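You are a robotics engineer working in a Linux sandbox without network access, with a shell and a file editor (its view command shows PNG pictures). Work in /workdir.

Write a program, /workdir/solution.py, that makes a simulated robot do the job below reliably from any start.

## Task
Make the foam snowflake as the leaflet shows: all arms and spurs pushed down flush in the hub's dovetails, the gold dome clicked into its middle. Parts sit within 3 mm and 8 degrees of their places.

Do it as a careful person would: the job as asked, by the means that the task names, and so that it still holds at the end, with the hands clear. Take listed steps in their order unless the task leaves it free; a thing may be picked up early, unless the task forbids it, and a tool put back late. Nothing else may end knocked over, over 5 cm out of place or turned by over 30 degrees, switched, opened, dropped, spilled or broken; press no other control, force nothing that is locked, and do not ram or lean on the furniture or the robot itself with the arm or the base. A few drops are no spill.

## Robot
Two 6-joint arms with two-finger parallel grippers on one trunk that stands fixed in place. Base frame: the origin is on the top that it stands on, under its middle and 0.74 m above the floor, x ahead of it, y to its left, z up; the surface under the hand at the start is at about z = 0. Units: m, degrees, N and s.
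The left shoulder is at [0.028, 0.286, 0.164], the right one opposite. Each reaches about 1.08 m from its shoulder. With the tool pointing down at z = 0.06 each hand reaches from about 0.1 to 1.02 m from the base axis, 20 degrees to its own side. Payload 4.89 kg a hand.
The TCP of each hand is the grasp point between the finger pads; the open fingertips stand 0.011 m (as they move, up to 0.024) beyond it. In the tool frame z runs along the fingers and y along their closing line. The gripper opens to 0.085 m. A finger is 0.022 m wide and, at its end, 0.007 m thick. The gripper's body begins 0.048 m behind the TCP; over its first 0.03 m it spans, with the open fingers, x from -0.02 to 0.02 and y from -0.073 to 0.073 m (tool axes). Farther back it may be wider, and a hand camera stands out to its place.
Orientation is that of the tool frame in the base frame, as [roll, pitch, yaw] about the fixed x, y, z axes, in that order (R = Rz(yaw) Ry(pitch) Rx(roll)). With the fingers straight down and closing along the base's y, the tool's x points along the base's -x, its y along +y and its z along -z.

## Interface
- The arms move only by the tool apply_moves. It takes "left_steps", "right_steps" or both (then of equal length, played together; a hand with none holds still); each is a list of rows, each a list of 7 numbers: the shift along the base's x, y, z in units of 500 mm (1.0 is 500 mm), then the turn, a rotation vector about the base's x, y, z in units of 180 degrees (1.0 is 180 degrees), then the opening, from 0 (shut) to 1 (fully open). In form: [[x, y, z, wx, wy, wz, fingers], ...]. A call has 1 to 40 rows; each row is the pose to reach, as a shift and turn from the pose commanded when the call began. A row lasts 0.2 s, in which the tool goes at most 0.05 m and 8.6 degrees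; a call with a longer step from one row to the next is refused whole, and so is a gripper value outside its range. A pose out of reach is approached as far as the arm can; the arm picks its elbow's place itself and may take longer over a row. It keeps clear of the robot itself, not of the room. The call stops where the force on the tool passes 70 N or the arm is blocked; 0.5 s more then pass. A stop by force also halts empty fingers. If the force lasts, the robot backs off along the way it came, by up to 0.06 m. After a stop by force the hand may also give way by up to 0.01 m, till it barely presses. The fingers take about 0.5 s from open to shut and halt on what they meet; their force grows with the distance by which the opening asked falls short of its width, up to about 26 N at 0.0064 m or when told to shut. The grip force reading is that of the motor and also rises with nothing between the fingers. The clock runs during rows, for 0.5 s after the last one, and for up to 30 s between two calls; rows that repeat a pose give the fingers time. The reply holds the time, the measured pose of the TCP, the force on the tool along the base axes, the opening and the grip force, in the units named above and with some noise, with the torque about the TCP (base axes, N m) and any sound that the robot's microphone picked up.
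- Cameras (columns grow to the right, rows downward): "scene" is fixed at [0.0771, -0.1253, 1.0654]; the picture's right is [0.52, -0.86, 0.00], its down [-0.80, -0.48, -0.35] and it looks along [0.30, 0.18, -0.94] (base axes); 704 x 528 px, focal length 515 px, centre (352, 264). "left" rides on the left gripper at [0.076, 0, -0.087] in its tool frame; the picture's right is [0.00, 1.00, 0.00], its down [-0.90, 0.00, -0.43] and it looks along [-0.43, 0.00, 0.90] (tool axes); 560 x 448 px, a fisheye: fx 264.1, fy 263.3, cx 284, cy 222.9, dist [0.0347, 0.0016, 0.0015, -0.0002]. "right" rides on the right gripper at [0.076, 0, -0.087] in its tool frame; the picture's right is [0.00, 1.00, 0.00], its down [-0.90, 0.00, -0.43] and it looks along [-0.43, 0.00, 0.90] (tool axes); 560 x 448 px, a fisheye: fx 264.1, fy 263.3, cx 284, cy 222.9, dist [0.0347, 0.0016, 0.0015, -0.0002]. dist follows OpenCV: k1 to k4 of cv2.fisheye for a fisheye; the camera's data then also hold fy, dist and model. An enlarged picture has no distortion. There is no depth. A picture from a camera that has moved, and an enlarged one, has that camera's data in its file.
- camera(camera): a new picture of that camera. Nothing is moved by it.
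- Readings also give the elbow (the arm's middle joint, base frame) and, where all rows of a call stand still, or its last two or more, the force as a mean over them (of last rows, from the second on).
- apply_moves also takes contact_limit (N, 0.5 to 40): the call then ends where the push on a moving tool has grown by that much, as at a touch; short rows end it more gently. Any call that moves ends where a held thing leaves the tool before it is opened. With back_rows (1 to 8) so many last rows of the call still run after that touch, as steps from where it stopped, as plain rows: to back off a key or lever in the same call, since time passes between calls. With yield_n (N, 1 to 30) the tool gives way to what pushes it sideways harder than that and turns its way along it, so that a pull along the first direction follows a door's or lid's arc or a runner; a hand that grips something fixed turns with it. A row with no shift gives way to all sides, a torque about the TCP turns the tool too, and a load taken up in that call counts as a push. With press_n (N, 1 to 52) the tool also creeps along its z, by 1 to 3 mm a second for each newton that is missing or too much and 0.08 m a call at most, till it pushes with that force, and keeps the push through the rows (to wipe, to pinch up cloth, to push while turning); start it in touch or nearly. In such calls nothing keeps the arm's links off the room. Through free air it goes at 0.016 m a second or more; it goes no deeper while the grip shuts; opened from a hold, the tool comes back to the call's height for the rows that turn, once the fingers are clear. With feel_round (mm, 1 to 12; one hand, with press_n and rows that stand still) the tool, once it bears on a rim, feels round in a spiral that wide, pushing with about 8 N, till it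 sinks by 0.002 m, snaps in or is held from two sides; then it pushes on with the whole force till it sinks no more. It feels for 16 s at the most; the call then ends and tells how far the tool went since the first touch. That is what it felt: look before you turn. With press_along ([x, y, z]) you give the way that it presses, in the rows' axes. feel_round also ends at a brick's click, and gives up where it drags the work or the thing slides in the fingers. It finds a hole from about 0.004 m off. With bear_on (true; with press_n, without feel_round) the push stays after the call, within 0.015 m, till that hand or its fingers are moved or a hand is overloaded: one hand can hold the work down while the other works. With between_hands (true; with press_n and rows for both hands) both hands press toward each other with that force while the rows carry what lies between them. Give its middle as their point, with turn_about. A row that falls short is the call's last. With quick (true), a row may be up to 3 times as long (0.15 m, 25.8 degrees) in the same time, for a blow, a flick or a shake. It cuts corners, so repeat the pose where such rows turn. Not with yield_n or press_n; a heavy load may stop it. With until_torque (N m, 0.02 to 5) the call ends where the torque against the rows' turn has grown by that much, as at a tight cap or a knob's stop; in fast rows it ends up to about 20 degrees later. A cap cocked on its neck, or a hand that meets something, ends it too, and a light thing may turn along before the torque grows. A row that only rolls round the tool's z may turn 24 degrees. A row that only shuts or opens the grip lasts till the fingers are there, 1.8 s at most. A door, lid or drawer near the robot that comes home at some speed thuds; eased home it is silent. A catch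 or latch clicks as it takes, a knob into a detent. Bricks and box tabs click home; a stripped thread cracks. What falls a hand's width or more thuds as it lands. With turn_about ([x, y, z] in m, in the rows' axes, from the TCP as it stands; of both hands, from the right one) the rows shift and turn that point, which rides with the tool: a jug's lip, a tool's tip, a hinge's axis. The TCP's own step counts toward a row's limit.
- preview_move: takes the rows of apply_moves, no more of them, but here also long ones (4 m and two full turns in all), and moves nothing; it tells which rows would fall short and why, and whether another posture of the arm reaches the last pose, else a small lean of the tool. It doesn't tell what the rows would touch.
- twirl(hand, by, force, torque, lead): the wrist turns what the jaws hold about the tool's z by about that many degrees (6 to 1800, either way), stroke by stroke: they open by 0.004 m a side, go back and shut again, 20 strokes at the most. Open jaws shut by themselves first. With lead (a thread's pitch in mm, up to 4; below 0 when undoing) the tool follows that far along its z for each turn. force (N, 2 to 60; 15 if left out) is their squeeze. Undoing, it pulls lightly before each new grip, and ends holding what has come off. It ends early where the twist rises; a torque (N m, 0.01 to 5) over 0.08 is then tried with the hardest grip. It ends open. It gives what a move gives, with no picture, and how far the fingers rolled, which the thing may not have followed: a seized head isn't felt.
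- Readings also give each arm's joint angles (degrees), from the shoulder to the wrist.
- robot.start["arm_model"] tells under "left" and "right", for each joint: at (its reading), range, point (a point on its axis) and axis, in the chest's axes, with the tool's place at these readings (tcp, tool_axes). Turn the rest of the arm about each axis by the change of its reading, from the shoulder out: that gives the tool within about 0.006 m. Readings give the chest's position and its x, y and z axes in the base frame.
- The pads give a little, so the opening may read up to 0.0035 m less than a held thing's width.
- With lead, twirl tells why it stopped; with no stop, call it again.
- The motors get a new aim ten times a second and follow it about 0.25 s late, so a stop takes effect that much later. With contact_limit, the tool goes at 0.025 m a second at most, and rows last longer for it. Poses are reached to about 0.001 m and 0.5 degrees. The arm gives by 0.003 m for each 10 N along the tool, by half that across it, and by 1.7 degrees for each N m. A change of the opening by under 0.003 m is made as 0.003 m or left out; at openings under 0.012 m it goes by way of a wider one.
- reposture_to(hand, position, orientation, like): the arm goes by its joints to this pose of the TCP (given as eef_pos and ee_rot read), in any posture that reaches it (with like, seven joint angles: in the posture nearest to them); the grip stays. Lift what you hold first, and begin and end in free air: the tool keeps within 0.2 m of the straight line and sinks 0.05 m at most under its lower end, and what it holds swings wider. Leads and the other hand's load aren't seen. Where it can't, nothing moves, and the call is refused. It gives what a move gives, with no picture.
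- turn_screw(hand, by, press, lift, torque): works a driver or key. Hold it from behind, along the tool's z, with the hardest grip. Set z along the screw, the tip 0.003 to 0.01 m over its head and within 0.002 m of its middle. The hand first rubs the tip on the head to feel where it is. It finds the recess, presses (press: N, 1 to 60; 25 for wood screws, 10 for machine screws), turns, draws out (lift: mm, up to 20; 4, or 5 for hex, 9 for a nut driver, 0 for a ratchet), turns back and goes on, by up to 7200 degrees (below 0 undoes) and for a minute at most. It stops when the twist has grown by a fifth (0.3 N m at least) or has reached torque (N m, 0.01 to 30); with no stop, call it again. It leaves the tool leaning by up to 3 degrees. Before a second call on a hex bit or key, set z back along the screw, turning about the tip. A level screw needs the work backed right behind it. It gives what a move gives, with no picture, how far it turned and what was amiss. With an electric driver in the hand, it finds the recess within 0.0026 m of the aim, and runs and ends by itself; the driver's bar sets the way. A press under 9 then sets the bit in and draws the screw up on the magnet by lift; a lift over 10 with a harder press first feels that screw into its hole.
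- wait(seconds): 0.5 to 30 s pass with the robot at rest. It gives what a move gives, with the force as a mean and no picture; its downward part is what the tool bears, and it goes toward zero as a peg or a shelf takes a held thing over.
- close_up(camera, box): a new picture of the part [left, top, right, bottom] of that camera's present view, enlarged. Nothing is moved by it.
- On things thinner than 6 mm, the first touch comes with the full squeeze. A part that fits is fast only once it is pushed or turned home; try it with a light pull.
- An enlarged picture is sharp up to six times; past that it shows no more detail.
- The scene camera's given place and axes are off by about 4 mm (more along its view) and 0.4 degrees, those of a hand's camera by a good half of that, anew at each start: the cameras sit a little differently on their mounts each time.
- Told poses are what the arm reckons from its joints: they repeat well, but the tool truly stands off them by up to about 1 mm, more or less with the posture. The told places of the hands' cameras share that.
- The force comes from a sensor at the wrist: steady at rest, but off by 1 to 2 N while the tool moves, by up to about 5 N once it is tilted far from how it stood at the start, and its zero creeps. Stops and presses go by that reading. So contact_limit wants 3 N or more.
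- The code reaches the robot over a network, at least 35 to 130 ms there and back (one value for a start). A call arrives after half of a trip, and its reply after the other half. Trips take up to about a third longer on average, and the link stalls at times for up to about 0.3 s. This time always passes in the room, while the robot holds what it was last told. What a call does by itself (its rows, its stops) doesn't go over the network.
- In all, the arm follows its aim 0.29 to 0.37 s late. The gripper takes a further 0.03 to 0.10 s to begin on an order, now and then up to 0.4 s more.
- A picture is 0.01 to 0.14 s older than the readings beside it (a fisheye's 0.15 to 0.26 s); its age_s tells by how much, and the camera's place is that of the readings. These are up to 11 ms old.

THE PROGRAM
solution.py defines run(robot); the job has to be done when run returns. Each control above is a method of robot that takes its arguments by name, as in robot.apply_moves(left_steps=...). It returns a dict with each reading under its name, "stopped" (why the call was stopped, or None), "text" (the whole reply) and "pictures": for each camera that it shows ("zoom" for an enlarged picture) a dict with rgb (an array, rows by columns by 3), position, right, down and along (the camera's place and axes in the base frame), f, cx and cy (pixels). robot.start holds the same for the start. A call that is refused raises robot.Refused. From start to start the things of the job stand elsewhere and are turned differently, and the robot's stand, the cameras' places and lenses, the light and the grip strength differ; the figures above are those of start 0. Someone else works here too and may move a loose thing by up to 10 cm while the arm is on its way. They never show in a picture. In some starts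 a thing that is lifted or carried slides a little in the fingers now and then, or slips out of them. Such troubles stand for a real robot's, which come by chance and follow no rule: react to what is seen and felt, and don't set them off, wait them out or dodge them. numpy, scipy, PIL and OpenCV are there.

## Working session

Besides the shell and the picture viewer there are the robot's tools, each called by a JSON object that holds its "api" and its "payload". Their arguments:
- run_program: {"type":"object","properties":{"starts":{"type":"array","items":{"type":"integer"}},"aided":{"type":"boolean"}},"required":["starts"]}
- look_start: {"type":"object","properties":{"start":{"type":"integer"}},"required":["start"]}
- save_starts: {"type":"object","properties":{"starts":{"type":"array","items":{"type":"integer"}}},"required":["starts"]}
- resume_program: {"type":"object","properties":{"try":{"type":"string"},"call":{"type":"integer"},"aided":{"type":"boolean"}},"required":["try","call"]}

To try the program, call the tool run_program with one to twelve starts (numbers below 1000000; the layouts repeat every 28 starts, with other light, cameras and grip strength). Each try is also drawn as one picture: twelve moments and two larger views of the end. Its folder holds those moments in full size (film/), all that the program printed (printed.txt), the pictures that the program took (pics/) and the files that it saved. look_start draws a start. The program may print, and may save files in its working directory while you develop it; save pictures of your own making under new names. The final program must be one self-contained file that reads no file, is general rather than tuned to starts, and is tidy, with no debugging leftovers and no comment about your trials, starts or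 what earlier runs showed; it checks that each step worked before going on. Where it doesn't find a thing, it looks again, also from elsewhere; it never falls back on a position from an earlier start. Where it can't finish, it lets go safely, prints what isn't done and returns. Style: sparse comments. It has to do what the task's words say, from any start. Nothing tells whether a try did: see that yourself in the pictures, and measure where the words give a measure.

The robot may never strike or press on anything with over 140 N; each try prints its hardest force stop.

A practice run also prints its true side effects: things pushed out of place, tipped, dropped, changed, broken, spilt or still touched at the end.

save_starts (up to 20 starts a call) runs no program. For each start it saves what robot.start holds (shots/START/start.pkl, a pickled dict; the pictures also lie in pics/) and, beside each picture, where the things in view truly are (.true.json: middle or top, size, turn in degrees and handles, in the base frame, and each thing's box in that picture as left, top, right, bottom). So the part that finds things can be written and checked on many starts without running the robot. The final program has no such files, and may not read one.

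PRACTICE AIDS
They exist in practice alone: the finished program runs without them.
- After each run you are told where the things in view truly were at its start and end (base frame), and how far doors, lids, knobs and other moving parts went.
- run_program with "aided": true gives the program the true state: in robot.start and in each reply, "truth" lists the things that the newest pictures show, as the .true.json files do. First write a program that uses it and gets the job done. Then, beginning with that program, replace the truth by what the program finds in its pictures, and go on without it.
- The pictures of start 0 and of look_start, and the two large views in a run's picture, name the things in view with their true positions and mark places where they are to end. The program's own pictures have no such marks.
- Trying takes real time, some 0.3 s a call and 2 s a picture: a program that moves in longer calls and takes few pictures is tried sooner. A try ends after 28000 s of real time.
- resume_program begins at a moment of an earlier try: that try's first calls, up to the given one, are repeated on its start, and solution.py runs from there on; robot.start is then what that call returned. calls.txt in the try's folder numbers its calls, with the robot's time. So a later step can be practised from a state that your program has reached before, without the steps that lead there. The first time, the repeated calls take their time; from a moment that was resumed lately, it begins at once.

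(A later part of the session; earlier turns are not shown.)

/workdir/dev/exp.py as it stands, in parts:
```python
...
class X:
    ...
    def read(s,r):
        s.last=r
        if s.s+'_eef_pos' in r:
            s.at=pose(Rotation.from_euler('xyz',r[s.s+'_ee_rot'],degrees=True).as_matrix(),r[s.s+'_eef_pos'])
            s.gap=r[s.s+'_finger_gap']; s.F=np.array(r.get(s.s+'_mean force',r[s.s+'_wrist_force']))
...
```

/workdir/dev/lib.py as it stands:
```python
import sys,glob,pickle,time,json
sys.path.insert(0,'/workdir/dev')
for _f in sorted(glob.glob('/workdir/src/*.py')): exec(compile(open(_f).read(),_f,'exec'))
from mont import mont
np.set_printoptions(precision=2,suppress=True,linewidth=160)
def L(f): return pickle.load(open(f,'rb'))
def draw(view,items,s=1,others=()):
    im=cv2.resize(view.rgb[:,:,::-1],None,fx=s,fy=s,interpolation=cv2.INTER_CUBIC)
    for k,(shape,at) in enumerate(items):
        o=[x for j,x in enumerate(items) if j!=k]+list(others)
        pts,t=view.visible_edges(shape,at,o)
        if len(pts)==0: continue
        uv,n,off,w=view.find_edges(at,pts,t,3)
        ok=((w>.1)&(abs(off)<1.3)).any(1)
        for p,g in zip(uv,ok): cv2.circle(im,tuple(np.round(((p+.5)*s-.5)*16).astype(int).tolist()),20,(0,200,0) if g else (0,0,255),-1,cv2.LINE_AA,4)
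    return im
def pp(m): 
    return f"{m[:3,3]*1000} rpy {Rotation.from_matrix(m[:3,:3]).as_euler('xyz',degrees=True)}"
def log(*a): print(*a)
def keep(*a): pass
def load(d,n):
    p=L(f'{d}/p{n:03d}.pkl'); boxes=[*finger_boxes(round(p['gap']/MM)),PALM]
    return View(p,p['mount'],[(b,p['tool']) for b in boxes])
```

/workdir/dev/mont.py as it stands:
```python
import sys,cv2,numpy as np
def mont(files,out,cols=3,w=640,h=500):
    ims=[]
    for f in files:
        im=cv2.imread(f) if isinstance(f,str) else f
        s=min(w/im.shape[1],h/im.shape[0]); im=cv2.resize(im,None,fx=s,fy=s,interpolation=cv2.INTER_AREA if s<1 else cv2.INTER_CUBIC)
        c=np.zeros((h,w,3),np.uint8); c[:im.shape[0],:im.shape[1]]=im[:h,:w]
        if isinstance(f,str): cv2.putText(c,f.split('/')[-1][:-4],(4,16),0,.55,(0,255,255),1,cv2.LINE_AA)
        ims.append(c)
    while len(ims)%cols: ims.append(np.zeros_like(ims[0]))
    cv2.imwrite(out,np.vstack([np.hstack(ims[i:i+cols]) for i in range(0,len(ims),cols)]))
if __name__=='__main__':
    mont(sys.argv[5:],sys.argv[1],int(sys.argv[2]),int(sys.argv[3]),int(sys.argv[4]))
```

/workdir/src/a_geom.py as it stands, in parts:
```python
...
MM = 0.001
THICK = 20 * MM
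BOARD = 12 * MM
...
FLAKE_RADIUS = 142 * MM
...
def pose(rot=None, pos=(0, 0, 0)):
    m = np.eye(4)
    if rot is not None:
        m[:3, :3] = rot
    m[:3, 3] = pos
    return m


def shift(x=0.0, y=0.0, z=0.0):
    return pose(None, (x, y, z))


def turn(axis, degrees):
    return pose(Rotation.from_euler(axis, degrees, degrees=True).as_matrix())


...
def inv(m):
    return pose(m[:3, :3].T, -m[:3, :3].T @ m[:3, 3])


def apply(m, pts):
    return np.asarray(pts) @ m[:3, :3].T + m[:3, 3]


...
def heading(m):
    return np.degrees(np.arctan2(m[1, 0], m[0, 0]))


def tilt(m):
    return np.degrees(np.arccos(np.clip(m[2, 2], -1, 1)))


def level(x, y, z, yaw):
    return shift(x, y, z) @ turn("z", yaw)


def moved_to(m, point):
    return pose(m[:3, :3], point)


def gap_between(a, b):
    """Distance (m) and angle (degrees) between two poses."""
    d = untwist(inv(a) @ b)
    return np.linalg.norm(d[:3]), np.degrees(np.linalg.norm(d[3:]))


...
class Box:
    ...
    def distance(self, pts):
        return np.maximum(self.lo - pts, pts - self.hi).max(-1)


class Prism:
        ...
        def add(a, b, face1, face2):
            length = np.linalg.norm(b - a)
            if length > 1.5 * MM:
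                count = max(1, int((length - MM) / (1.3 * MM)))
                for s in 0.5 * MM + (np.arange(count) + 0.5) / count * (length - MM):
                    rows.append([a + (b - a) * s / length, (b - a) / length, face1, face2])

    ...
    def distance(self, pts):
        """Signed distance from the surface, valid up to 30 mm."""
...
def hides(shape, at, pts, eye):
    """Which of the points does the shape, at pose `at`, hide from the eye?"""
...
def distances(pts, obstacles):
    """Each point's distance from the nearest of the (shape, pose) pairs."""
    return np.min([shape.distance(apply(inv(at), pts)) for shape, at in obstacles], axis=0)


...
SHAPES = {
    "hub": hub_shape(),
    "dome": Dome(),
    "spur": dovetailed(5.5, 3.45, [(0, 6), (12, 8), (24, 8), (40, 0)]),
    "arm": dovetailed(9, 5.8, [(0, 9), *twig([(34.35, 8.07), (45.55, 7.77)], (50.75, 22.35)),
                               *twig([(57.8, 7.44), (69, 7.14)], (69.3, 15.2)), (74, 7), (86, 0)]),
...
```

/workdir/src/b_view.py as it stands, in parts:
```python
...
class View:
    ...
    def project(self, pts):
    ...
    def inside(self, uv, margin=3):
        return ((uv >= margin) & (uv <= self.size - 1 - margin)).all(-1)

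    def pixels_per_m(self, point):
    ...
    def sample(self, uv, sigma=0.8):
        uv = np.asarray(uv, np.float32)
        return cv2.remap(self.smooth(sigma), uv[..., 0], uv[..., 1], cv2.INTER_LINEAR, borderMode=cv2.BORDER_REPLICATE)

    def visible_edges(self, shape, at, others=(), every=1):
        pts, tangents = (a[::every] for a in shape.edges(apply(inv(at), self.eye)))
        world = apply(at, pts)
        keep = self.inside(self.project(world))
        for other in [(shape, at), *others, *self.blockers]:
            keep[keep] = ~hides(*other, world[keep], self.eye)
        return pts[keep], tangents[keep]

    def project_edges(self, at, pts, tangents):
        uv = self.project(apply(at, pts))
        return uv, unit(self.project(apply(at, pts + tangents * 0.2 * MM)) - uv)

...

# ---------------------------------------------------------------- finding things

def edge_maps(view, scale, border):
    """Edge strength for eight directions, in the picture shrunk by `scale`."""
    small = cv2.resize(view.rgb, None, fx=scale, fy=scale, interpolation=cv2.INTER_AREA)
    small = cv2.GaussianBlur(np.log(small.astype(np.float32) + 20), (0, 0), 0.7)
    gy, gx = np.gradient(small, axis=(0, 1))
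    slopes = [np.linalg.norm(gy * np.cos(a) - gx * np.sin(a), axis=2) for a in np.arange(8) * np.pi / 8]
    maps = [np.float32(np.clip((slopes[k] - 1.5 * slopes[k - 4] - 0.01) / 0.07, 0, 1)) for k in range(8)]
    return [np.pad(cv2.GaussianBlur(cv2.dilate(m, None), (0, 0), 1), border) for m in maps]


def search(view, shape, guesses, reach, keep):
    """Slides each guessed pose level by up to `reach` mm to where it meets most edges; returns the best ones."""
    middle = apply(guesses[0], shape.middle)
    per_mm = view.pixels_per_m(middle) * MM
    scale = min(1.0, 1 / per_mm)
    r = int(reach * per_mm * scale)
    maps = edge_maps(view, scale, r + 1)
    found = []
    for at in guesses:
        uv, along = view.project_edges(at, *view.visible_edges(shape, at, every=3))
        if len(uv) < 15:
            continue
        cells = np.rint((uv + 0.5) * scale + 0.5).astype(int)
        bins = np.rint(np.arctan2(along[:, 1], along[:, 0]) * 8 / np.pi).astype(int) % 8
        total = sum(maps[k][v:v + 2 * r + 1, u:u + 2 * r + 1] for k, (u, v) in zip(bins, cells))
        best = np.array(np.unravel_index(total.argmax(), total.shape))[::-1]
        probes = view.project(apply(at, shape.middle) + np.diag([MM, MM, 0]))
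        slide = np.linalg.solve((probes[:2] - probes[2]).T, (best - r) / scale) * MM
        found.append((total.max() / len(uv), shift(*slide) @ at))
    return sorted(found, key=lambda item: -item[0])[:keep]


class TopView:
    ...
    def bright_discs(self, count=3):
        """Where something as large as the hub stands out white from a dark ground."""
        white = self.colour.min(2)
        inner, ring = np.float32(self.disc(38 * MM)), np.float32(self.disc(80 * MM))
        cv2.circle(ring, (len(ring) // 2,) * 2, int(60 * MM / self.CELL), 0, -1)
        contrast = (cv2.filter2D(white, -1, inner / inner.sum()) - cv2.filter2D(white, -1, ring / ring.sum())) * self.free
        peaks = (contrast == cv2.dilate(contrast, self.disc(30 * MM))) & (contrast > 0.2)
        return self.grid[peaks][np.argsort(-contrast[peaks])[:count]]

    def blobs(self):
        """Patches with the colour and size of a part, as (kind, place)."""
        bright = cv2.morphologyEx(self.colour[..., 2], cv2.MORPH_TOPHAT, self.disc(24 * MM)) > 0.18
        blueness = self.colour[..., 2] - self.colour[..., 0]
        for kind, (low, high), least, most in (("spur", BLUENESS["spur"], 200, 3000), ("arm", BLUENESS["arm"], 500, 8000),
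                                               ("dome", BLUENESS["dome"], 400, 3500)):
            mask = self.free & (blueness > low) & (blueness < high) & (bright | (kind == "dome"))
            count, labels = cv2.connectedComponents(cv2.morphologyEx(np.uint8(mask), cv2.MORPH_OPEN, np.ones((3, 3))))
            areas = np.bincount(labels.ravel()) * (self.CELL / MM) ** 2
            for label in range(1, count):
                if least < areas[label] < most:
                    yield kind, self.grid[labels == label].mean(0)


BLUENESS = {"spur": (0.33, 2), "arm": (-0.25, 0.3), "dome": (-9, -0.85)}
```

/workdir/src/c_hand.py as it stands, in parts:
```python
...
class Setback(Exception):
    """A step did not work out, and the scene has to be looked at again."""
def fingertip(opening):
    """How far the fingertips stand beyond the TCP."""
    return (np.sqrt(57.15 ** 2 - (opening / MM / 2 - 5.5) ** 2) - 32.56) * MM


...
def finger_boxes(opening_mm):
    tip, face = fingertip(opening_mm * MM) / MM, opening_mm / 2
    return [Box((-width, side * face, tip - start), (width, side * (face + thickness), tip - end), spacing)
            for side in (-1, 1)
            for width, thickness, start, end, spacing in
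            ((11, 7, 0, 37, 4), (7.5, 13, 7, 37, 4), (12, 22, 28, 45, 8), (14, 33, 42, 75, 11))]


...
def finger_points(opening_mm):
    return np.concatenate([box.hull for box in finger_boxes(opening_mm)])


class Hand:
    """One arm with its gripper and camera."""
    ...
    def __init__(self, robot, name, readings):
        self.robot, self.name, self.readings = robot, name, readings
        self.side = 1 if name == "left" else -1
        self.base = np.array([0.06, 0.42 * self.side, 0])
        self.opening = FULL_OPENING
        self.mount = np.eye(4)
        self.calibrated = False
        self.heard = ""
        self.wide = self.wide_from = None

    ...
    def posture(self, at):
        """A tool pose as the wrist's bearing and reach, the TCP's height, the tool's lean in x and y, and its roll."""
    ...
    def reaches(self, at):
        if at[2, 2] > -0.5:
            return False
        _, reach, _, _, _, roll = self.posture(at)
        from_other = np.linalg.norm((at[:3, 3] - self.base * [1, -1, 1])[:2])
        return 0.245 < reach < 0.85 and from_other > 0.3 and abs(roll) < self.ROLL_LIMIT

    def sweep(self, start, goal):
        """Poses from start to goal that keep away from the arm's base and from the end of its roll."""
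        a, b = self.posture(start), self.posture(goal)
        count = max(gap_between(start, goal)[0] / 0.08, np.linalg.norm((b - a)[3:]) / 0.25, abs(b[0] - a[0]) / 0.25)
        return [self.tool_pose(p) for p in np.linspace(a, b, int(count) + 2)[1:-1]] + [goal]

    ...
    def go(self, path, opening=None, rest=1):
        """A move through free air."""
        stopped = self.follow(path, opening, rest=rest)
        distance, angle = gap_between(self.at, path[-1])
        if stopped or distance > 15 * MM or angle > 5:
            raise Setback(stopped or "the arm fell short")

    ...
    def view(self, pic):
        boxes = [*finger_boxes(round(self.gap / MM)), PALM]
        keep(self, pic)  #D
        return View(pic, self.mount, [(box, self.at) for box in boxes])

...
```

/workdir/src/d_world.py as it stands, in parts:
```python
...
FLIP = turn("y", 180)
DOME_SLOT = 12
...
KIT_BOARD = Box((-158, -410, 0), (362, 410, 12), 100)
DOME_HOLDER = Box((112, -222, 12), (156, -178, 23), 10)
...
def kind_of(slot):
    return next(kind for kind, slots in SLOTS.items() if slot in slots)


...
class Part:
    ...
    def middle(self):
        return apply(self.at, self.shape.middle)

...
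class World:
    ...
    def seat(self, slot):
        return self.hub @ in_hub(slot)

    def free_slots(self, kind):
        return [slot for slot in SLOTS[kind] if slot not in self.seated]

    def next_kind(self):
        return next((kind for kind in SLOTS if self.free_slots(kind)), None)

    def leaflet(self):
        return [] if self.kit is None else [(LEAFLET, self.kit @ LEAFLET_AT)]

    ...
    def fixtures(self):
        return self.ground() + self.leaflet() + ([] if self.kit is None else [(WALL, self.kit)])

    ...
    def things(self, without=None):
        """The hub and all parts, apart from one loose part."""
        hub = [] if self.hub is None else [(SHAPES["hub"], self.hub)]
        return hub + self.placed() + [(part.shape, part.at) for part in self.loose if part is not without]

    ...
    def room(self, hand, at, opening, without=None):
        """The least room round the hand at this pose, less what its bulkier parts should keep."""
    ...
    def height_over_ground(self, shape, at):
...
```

View /tmp/m.png

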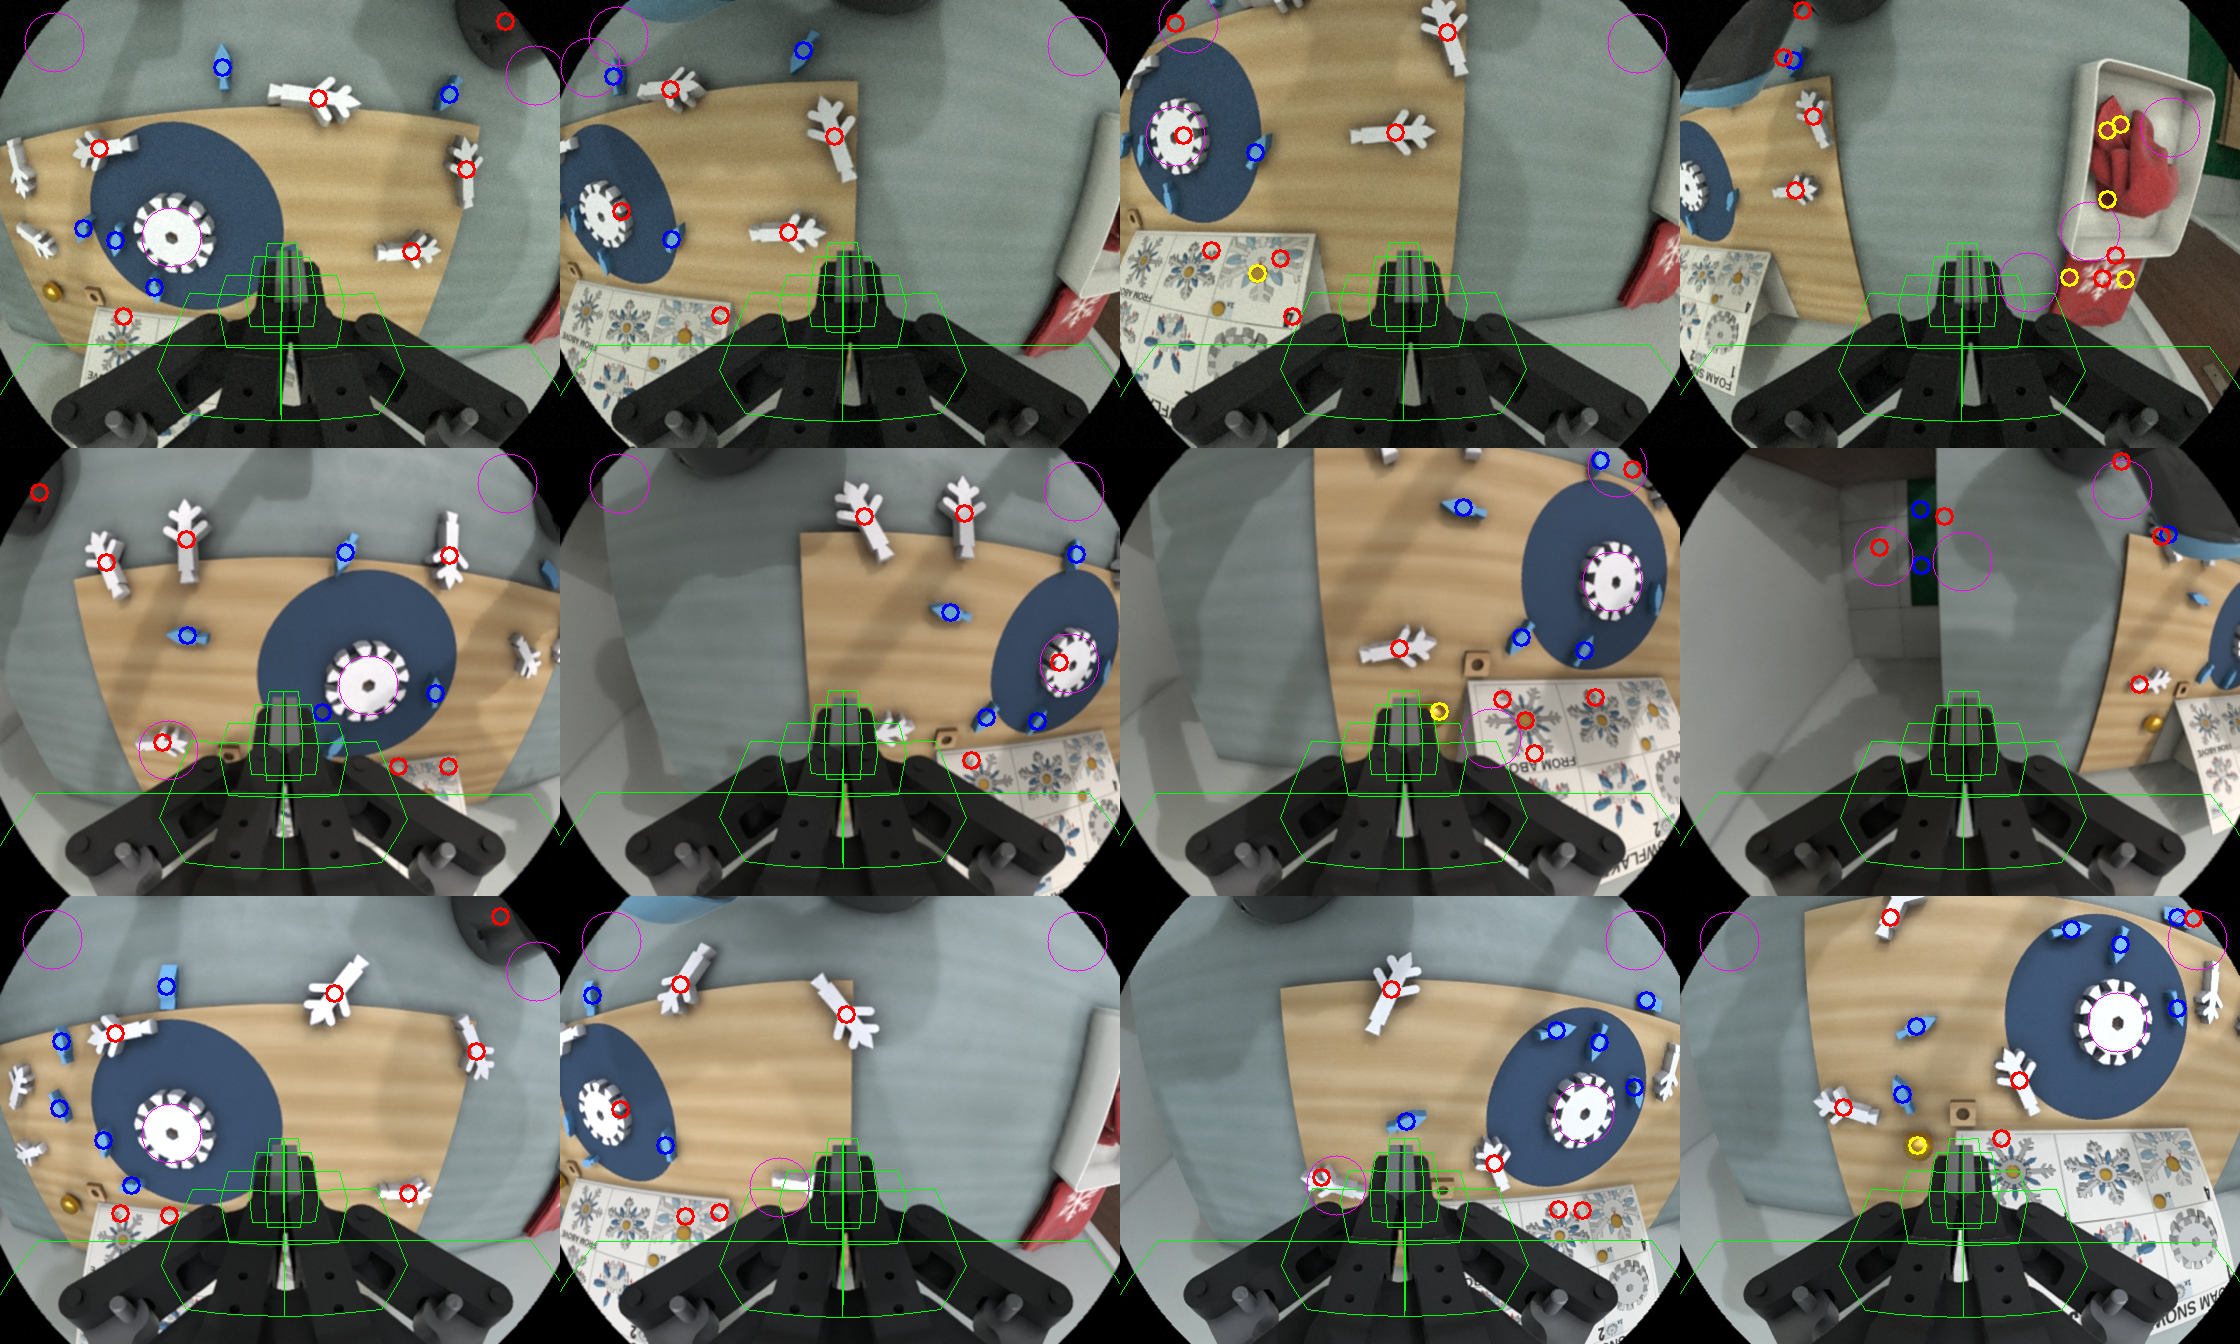

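```bash
cd /workdir; python - <<'EOF'
s=open('src/b_view.py').read()
s=s.replace('''        return ((uv >= margin) & (uv <= self.size - 1 - margin)).all(-1)
''','''        framed = ((uv >= margin) & (uv <= self.size - 1 - margin)).all(-1)
        return framed & (np.linalg.norm((uv - self.centre) / self.focal, axis=-1) < 1.08)
''')
s=s.replace('''def edge_maps(view, scale, border):
    """Edge strength for eight directions, in the picture shrunk by `scale`."""
''','''def edge_bins(view, shape, at, scale, every):
    """A shape's edge points in the picture shrunk by `scale`, and which of eight directions they run in."""
    uv, along = view.project_edges(at, *view.visible_edges(shape, at, every=every))
    return np.int32((uv + 0.5) * scale), np.rint(np.arctan2(along[:, 1], along[:, 0]) * 8 / np.pi).astype(int) % 8


def edge_maps(view, scale, known):
    """Edge strength for each direction, without the edges of known things."""
''').replace('''    return [np.pad(cv2.GaussianBlur(cv2.dilate(m, None), (0, 0), 1), border) for m in maps]


def search(view, shape, guesses, reach, keep):''','''    for thing in known:
        for cell, k in zip(*edge_bins(view, *thing, scale, 1)):
            for near in (k - 1, k, k - 7):
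                cv2.circle(maps[near], cell.tolist(), 2, 0, -1)
    return [cv2.GaussianBlur(cv2.dilate(m, None), (0, 0), 1) for m in maps]


def search(view, shape, guesses, reach, count, known=()):''').replace('''    maps = edge_maps(view, scale, r + 1)
''','''    maps = [np.pad(m, r) for m in edge_maps(view, scale, known)]
''').replace('''        uv, along = view.project_edges(at, *view.visible_edges(shape, at, every=3))
        if len(uv) < 15:
            continue
        cells = np.rint((uv + 0.5) * scale + 0.5).astype(int)
        bins = np.rint(np.arctan2(along[:, 1], along[:, 0]) * 8 / np.pi).astype(int) % 8
''','''        cells, bins = edge_bins(view, shape, at, scale, 3)
        if len(cells) < 15:
            continue
''').replace('total.max() / len(uv)','total.max() / (len(cells) + 3)').replace('[:keep]','[:count]')
s=s.replace('''BLUENESS = {"spur": (0.33, 2), "arm": (-0.25, 0.3), "dome": (-9, -0.85)}
''','''def colour_fits(view, kind, at):
    """Has the picture this part's colour where the part would be?"""
    shape = SHAPES[kind]
    inner = apply(at, shape.middle + 0.6 * (shape.hull - shape.middle))
    inner = inner[shape.distance(apply(inv(at), inner)) < 0]
    for blocker in view.blockers:
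        inner = inner[~hides(*blocker, inner, view.eye)]
    if len(inner) == 0:
        return False
    red, _, blue = np.log(view.sample(view.project(inner)[None])[0] + 8).T
    return BLUENESS[kind][0] < np.median(blue - red) < BLUENESS[kind][1]


def ways_to_lie(kind, spot, leaning):
    """Poses that a part with its middle at the spot may have: upright ones, or all others."""
    if kind == "dome":
        turns = itertools.product(range(0, 360, 30), (37, 90, 160), [0]) if leaning else [(0, 0, 0)]
    elif leaning:
        turns = itertools.product(range(0, 360, 15), (0, -22, 22), (0, -25, 25, 90))
    else:
        turns = itertools.product(range(0, 360, 10), [0], [0])
    return [shift(*spot) @ turn("ZYX", angles) @ shift(*-SHAPES[kind].middle) for angles in turns]
''').replace('''# ---------------------------------------------------------------- finding things

''','''# ---------------------------------------------------------------- finding things

# The logarithm of blue over red.
BLUENESS = {"spur": (0.33, 2), "arm": (-0.25, 0.3), "dome": (-9, -0.85)}


''').replace('''        for kind, (low, high), least, most in (("spur", BLUENESS["spur"], 200, 3000), ("arm", BLUENESS["arm"], 500, 8000),
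                                               ("dome", BLUENESS["dome"], 400, 3500)):
''','''        for kind, least, most in (("spur", 200, 3000), ("arm", 500, 8000), ("dome", 400, 3500)):
            low, high = BLUENESS[kind]
''')
open('src/b_view.py','w').write(s)
s=open('src/c_hand.py').read()
s=s.replace("((11, 7, 0, 37, 4), (7.5, 13, 7, 37, 4), (12, 22, 28, 45, 8), (14, 33, 42, 75, 11))","((11, 7, 0, 37, 4), (7.5, 13, 7, 37, 4), (11, 19, 32, 48, 8), (14, 33, 46, 75, 11))")
s=s.replace("gap_between(start, goal)[0] / 0.08, np.linalg.norm((b - a)[3:]) / 0.25, abs(b[0] - a[0]) / 0.25)","gap_between(start, goal)[0] / 0.04, (np.linalg.norm((b - a)[3:]) + abs(b[0] - a[0])) / 0.14)")
s=s.replace('''        self.heard = ""
''','''        self.load = None
        self.heard = ""
''')
open('src/c_hand.py','w').write(s)
EOF
cat > src/e_plan.py <<'EOF'


# ---------------------------------------------------------------- planning

HOVER = 60 * MM
TRAVEL_HEIGHTS = (0.095, 0.14, 0.2, 0.27, 0.34)
WIDTH = {"spur": 16 * MM, "arm": 17.7 * MM, "dome": 43 * MM}
RELEASE = 8 * MM


@dataclass
class Grasp:
    tool: np.ndarray  # in the part's frame
    width: float
    opening: float
    roll: float = 0  # about the part's length, when it is put down


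@dataclass
class Plan:
    hand: Hand
    part: Part
    grasp: Grasp
    goal: np.ndarray
    slot: int = None


def pinch(frame, width, slack, roll=0):
    """A grasp that comes down the frame's z, closes along its y, and has the fingertips at its origin."""
    return Grasp(frame @ shift(z=fingertip(width - 4 * MM)) @ FLIP, width, width + slack * MM, roll)


def leaning_pinch(x, z, yaw, pitch, askew, width, slack, base=np.eye(4), roll=0):
    """Like pinch, leaning so that the pads' lower corner stays at the height z."""
    z += 11 * abs(np.sin(np.radians(pitch))) + (width / MM / 2 + slack / 2 + 7) * abs(np.sin(np.radians(askew))) / 2
    return pinch(base @ shift(x * MM, 0, z * MM) @ turn("ZYX", (yaw, pitch, askew)), width, slack, roll)


def fitting_grasps(part):
    """Grasps from which the camera sees the part's tail or peg go in."""
    if part.kind == "dome":
        return [leaning_pinch(0, 2, yaw, 0, 0, WIDTH["dome"], slack) for slack in (18, 10) for yaw in range(0, 360, 30)]
    if part.on_side:
        return []
    places = {"spur": (18, 22), "arm": (20, 22)}[part.kind]
    return [leaning_pinch(x, z, 0, 0, 0, WIDTH[part.kind], slack) for z in (-7, -3) for slack in (14, 9) for x in places]


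def turning_grasps():
    """End-to-end grasps of a spur on its side, which lay it flat as the hand leans over."""
    return [pinch(shift(13 * MM) @ turn("x", -90) @ turn("z", 90 * way) @ turn("y", 25) @ shift(-5 * MM, 0, -3.8 * MM),
                  54 * MM, 14, roll if way < 0 else 180 - roll)
            for roll in (10, 22) for way in (-1, 1)]


def moving_grasps(part):
    """All grasps that can take a part elsewhere, the surest first."""
    places = {"spur": (18, 10, 24), "arm": (20, 10, 0), "dome": [0]}[part.kind]
    yaws = range(0, 360, 30) if part.kind == "dome" else (0, 180)
    width, low, base, roll = WIDTH[part.kind], 2 if part.kind == "dome" else -7, np.eye(4), 0
    if part.on_side:
        width, low, base, roll = THICK, -5, turn("x", -90), 90 if part.kind == "spur" else 55
    ranked = []
    for (rank, x), up, yaw, pitch, askew, slack in itertools.product(
            enumerate(places), (0, 4), yaws, range(-48, 49, 12), (0, -8, 8, -16, 16, -24, 24), (14, 9)):
        grasp = leaning_pinch(x, low + up, yaw, pitch, askew, width, slack, base, roll)
        lean = 180 - tilt(part.at @ grasp.tool)
        ranked.append((10 * rank + 4 * up + abs(pitch) + 4 * abs(askew) + lean / 2 - 2 * slack, grasp))
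    grasps = [grasp for _, grasp in sorted(ranked, key=lambda item: item[0])]
    return turning_grasps() + grasps if part.on_side and part.kind == "spur" else grasps


class Planner:
    def __init__(self, world, hands):
        self.world, self.hands = world, hands

    def hands_for(self, point):
        return sorted(self.hands, key=lambda hand: np.linalg.norm(point - hand.base))

    def can_take(self, hand, part, grasp, margin=1.5 * MM):
        tool = part.at @ grasp.tool
        return (hand.reaches(tool) and hand.reaches(tool @ shift(z=-HOVER))
                and self.world.room(hand, tool, grasp.width, part) > margin
                and all(self.world.room(hand, tool @ shift(z=-back), grasp.opening) > margin
                        for back in (0, 12 * MM, 25 * MM, HOVER)))

    def can_leave(self, hand, part, grasp, goal):
        tool = goal @ grasp.tool
        return hand.reaches(tool) and self.world.room(hand, tool, grasp.width + RELEASE, part) > 1.5 * MM

    def lies_free(self, part):
        others = self.world.near(part.middle, 0.06, part)
        return not others or distances(apply(shift(z=12 * MM) @ part.at, part.shape.hull), others).min() > -2 * MM

    def in_the_way(self, slot, without=None):
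        """The loose parts that lie where this slot's part, or the fingers that bring it, have to go."""
        kind = kind_of(slot)
        grasp = fitting_grasps(Part(kind, np.eye(4)))[0]
        fingers = apply(grasp.tool, finger_points(round((grasp.width + RELEASE) / MM)))
        pts = apply(self.world.seat(slot), np.r_[SHAPES[kind].hull, fingers])
        return [part for part in self.world.loose
                if part is not without and distances(pts, [(part.shape, part.at)]).min() < 4 * MM]

    def serves(self, hand, slot):
        return slot == DOME_SLOT or hand.reaches(self.world.seat(slot) @ shift(20 * MM) @ FLIP)

    def fittings(self, hand, part):
        """Ways for this hand to put the part straight into the hub."""
        grasps = (grasp for grasp in fitting_grasps(part) if self.can_take(hand, part, grasp))
        for grasp in itertools.islice(grasps, 3):
            start = hand.posture(part.at @ grasp.tool)[5]
            goals = [(slot, self.world.seat(slot) @ turn("z", yaw)) for slot in self.world.free_slots(part.kind)
                     for yaw in (range(0, 360, 30) if slot == DOME_SLOT else [0])]
            goals.sort(key=lambda goal: (sum(self.serves(h, goal[0]) for h in self.hands),
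                                         abs(hand.posture(goal[1] @ grasp.tool)[5] - start)))
            for slot, goal in goals:
                if self.can_leave(hand, part, grasp, goal) and not self.in_the_way(slot, part):
                    yield Plan(hand, part, grasp, goal, slot)

    def is_handy(self, part):
        """Can some hand go on with a part that lies like this?"""
        slots = self.world.free_slots(part.kind)
        return any(self.can_take(hand, part, grasp, 2 * MM)
                   for hand in self.hands if part.on_side or not slots or any(self.serves(hand, s) for s in slots)
                   for grasp in (turning_grasps() if part.on_side else fitting_grasps(part)[:12 if part.kind == "dome" else 1]))

    def free_places(self, hand, part, grasp, near):
        """Poses to put a part down in, on the board and outside the flake."""
        world = self.world
        spots = np.array(list(itertools.product(np.arange(-0.12, 0.2, 0.02), np.arange(-0.37, 0.38, 0.02), [0.022])))
        spots = apply(world.kit, spots)
        others = [*world.things(part), (DOME_HOLDER, world.kit), *world.leaflet()]
        edges = np.concatenate([apply(at, shape.hull[::3]) for shape, at in others])
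        space = np.array([np.linalg.norm(edges - spot, axis=1).min() for spot in spots])
        space = np.minimum(space, np.linalg.norm(spots - world.hub[:3, 3], axis=1) - FLAKE_RADIUS)
        cost = np.linalg.norm(spots - near, axis=1) - 5 * np.minimum(space, 0.08)
        for spot in [spots[i] for i in np.argsort(cost) if space[i] > 30 * MM][:120]:
            for yaw in range(0, 360, 30):
                at = level(*spot, yaw) @ turn("x", grasp.roll) @ shift(*-part.shape.middle)
                tips = apply(at @ grasp.tool, finger_points(round(grasp.width / MM)))
                at = shift(z=BOARD - min(apply(at, part.shape.hull)[:, 2].min(), tips[:, 2].min() - 2 * MM)) @ at
                pts = apply(at, part.shape.hull)
                on_board = KIT_BOARD.distance(apply(inv(world.kit), pts) * [1, 1, 0] + [0, 0, BOARD / 2]).max() < -5 * MM
                if (on_board and np.linalg.norm(pts - world.hub[:3, 3], axis=1).min() > FLAKE_RADIUS + 5 * MM
                        and self.can_leave(hand, part, grasp, at) and distances(pts, others).min() > 12 * MM):
                    yield at

    def removals(self, part):
        """Ways to put a part where it can be taken properly."""
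        grasps = moving_grasps(part)
        for hand in self.hands_for(part.middle):
            for grasp in itertools.islice((g for g in grasps if self.can_take(hand, part, g)), 0, 200, 1):
                places = self.free_places(hand, part, grasp, part.middle)
                handy = (at for at in places if self.is_handy(self.landing(part, grasp, at)))
                for at in itertools.islice(handy, 1):
                    yield Plan(hand, part, grasp, at)

    @staticmethod
    def landing(part, grasp, at):
        """The part as it will lie when let go in this pose."""
        if grasp.roll == 90 or part.kind == "dome":
            return Part(part.kind, at, part.moves + 1)
        return Part(part.kind, level(*at[:2, 3], BOARD + THICK / 2, heading(at)), part.moves + 1)

    def plans(self, kind, active):
        """What could be done next, the best first."""
        world = self.world
        loose = [part for part in world.loose if self.lies_free(part)]
        blocking = [part for slot in world.free_slots(kind) for part in self.in_the_way(slot)]
        wanted = sorted((part for part in loose if part.kind == kind),
                        key=lambda part: (part not in blocking, self.hands_for(part.middle)[0] is not active,
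                                          np.linalg.norm(part.middle - world.hub[:3, 3])))
        for choice in (0, 1):
            for part in wanted:
                yield from itertools.islice(self.fittings(self.hands_for(part.middle)[choice], part), 3)
        neighbours = [part for part in loose for other in world.loose
                      if other.kind == kind and np.linalg.norm(part.middle - other.middle) < 0.1]
        for part in sorted(dict.fromkeys(blocking + wanted + neighbours), key=lambda part: part.moves):
            if part in loose:
                yield from itertools.islice(self.removals(part), 25)

    def route(self, hand, start, goal, opening, load=None):
        """The lowest way between two poses that is clear for the hand and for its load, a part with its pose in the hand."""
        part, held = load or (None, None)
        obstacles = self.world.fixtures() + self.world.things(part)

        def clear(at):
            return (self.world.room(hand, at, opening, part) > 8 * MM
                    and (not load or distances(apply(at @ held, part.shape.hull), obstacles).min() > 10 * MM))

        for height in TRAVEL_HEIGHTS:
            up, over = (moved_to(at, [*at[:2, 3], max(at[2, 3], height)]) for at in (start, goal))
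            sweep = hand.sweep(up, over)
            if all(map(clear, sweep[:-1])):
                return [up] * 2 * (up[2, 3] > start[2, 3] + 5 * MM) + sweep + [over, goal] * (over[2, 3] > goal[2, 3])
        raise Setback("there is no free way for the hand")
EOF
sed -i 's/return \[up\] \* 2 \* (up\[2, 3\] > start\[2, 3\] + 5 \* MM) + sweep + \[over, goal\] \* (over\[2, 3\] > goal\[2, 3\])/rise = [up, up] if up[2, 3] > start[2, 3] + 5 * MM else []\n                return rise + sweep + ([over, goal] if over[2, 3] > goal[2, 3] else [])/' src/e_plan.py
cat > dev/t7.py <<'EOF'
from lib import *
# offline planning over all layouts from the true places
def truth(n):
    T={}
    for cam in('scene','left','right'):
        for t in json.load(open(f'shots/{n}/pics/000_{cam}.true.json'))['things']: T[(t['name'],tuple(t['centre']))]=t
    return list(T.values())
def world(n):
    W=World(); T=truth(n)
    for t in T:
        if t['name']=='snowflake hub': W.hub=shift(*t['centre']); W.kit=shift(*t['centre'][:2])
    for t in T:
        k=t['name'].split()[-1]
        if k=='dome': W.loose.append(Part(k,shift(*t['centre'])@shift(z=-.006)))
        if k in('arm','spur'):
            R=turn('z',t['yaw'])
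            if t['tilt']>60: R=R@turn('x',90)
            elif t['tilt']>0:
                a=np.radians(t['tilt']); y=np.radians(t['yaw']); 
                R=turn('y',-t['tilt'])@turn('z',np.degrees(np.arctan2(np.sin(y)*np.cos(a),np.cos(y))))
            at=shift(*t['centre'])@R@shift(*-SHAPES[k].middle)
            at=shift(z=-W.height_over_ground(SHAPES[k],at))@at
            W.loose.append(Part(k,at))
    return W
if __name__=='__main__':
  for n in map(int,sys.argv[1:]) if sys.argv[1:] else range(28):
    W=world(n); H=[Hand(None,s,{}) for s in('left','right')]; P=Planner(W,H); act=H[1]; out=[]; t0=time.time()
    for i in range(30):
        k=W.next_kind()
        if k is None: break
        p=next(P.plans(k,act),None)
        if p is None: out.append(f'STUCK {k} '+str([(q.middle.round(3).tolist(),round(tilt(q.at))) for q in W.loose if q.kind==k])); break
        act=p.hand; W.loose.remove(p.part)
        if p.slot is None:
            W.loose.append(P.landing(p.part,p.grasp,p.goal)); out.append(f'[{act.name[0]} {p.part.kind} {p.part.middle[:2].round(2)} t{tilt(p.part.at):.0f} lean{180-tilt(p.part.at@p.grasp.tool):.0f} roll{p.grasp.roll}]')
        else: W.seated.add(p.slot); out.append(act.name[0])
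    print(n,len(truth(n)),'%.1fs'%(time.time()-t0),''.join(out))
EOF
timeout 550 python dev/t7.py
```

```text
0 16 0.6s rrrll[l spur [0.19 0.33] t0 lean24 roll0]lrrll[l arm [0.28 0.37] t0 lean0 roll0]l[r arm [ 0.26 -0.3 ] t0 lean12 roll0]rr
1 16 0.9s rllrl[l spur [0.3  0.46] t0 lean12 roll0]lllrl[l arm [0.26 0.31] t0 lean12 roll0]l[l arm [0.21 0.43] t24 lean49 roll0]lr
2 16 2.2s rrllr[l spur [0.19 0.4 ] t90 lean48 roll90][l arm [0.3  0.48] t0 lean12 roll0][l arm [0.33 0.37] t0 lean0 roll0][l spur [0.26 0.39] t90 lean25 roll22]llllrr[r arm [ 0.21 -0.26] t13 lean6 roll0]r[r dome [ 0.59 -0.18] t0 lean0 roll0]r
3 16 0.7s rrrrl[r spur [ 0.18 -0.19] t0 lean0 roll0]rrrll[l arm [0.19 0.34] t9 lean40 roll0]l[r arm [ 0.28 -0.36] t0 lean24 roll0]rr
4 16 0.7s rrrllllrl[l arm [0.26 0.35] t0 lean12 roll0]l[l arm [0.51 0.35] t0 lean0 roll0]l[r arm [ 0.2  -0.28] t16 lean27 roll0]rr
5 16 0.3s lrrrrrrrlll[r arm [ 0.19 -0.31] t9 lean27 roll0]rr
6 16 0.8s rrllr[r spur [ 0.2  -0.12] t0 lean24 roll0]rllrl[l arm [0.25 0.3 ] t0 lean0 roll0]l[r arm [ 0.2  -0.27] t10 lean10 roll0]rr
7 16 0.4s rlllrlllrrr[l arm [0.23 0.36] t0 lean24 roll0]lr
8 16 0.5s rrlll[l arm [0.25 0.09] t0 lean0 roll0][r spur [ 0.18 -0.22] t0 lean12 roll0]rlllrr[l arm [0.29 0.46] t0 lean12 roll0]lr
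9 16 1.9s rlllr[r spur [ 0.2 -0.3] t90 lean25 roll22]rrrr[l arm [0.17 0.26] t0 lean12 roll0]l[l arm [0.48 0.32] t0 lean0 roll0]l[l arm [0.29 0.36] t0 lean0 roll0]lr
10 16 1.6s rrl[l spur [0.32 0.16] t0 lean25 roll0]l[r spur [ 0.15 -0.22] t17 lean40 roll0]r[r spur [ 0.2  -0.31] t0 lean24 roll0]rlllrr[l arm [0.22 0.36] t0 lean36 roll0]lr
11 16 1.0s llrll[l spur [0.21 0.12] t0 lean20 roll0]lllrr[r arm [ 0.25 -0.42] t0 lean12 roll0]r[l arm [0.22 0.37] t0 lean36 roll0]lr
12 16 0.7s llrr[r spur [ 0.15 -0.22] t13 lean8 roll0]r[l spur [0.29 0.36] t0 lean12 roll0]lrrrr[l arm [0.12 0.17] t0 lean0 roll0]l[l arm [0.19 0.35] t0 lean36 roll0]lr
13 16 0.3s rrrlllrrrll[l arm [0.17 0.28] t0 lean12 roll0]lr
14 16 1.9s rrrrl[r spur [ 0.19 -0.01] t90 lean0 roll90][r spur [ 0.26 -0.21] t90 lean25 roll158]rrrrl[l arm [0.2  0.19] t12 lean8 roll0]l[l arm [0.26 0.38] t0 lean24 roll0]lr
15 16 0.6s llrr[r spur [ 0.18 -0.26] t0 lean24 roll0]r[l spur [0.18 0.29] t0 lean24 roll0]lllrrr[l arm [0.22 0.42] t0 lean48 roll0]lr
16 16 3.4s rrrr[l spur [0.2  0.08] t90 lean0 roll90][l spur [0.17 0.3 ] t0 lean36 roll0]l[l spur [0.4  0.26] t90 lean25 roll22]lllrr[r arm [ 0.29 -0.33] t0 lean0 roll0]r[l arm [0.28 0.42] t0 lean24 roll0]lr
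17 16 3.1s rrrrl[l spur [0.2  0.09] t90 lean25 roll22]lllrl[l arm [0.19 0.29] t10 lean16 roll0]l[r arm [ 0.24 -0.29] t0 lean12 roll0]rr
18 16 2.3s rrllr[l spur [0.2  0.03] t90 lean24 roll90][l spur [0.26 0.17] t90 lean25 roll22]lrrl[l arm [0.18 0.25] t9 lean29 roll0]l[l arm [0.25 0.34] t0 lean12 roll0]l[r arm [ 0.26 -0.31] t0 lean12 roll0]rr
19 16 0.4s rrrll[l spur [0.19 0.26] t0 lean24 roll0]llllrr[r arm [ 0.2 -0.3] t16 lean38 roll0]rr
20 16 0.9s rllll[r spur [ 0.15 -0.24] t0 lean20 roll0]rrrlll[r arm [ 0.22 -0.34] t0 lean24 roll0]rr
21 16 1.6s rllr[r spur [ 0.19 -0.24] t90 lean25 roll158]r[l spur [0.21 0.34] t21 lean30 roll0]lllrrr[l arm [0.19 0.23] t14 lean28 roll0]lr
22 16 0.3s rrrllllrrll[r arm [ 0.17 -0.28] t0 lean24 roll0]rr
23 16 0.6s rrlll[l spur [0.21 0.36] t0 lean24 roll0]lllrlr[r arm [ 0.26 -0.33] t0 lean12 roll0]rr
24 16 0.4s rrrrl[l spur [0.17 0.21] t0 lean12 roll0]lllrlr[r arm [ 0.26 -0.32] t0 lean0 roll0]rr
25 16 1.0s llrl[l arm [0.2  0.08] t0 lean0 roll0][l spur [0.15 0.25] t0 lean24 roll0]l[l spur [0.18 0.41] t0 lean48 roll0]lllrr[r arm [ 0.2  -0.21] t0 lean12 roll0]r[l arm [0.24 0.4 ] t0 lean36 roll0]lr
26 16 1.6s rrl[l spur [0.33 0.08] t0 lean37 roll0]l[r spur [ 0.2 -0.2] t17 lean7 roll0]r[r spur [ 0.19 -0.27] t0 lean12 roll0]rrrrlllr
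27 16 2.3s llll[l spur [0.18 0.35] t0 lean36 roll0]l[r spur [ 0.2  -0.27] t90 lean12 roll90][r arm [ 0.35 -0.26] t0 lean0 roll0][r spur [ 0.26 -0.25] t90 lean25 roll22]rrrrlllr
```

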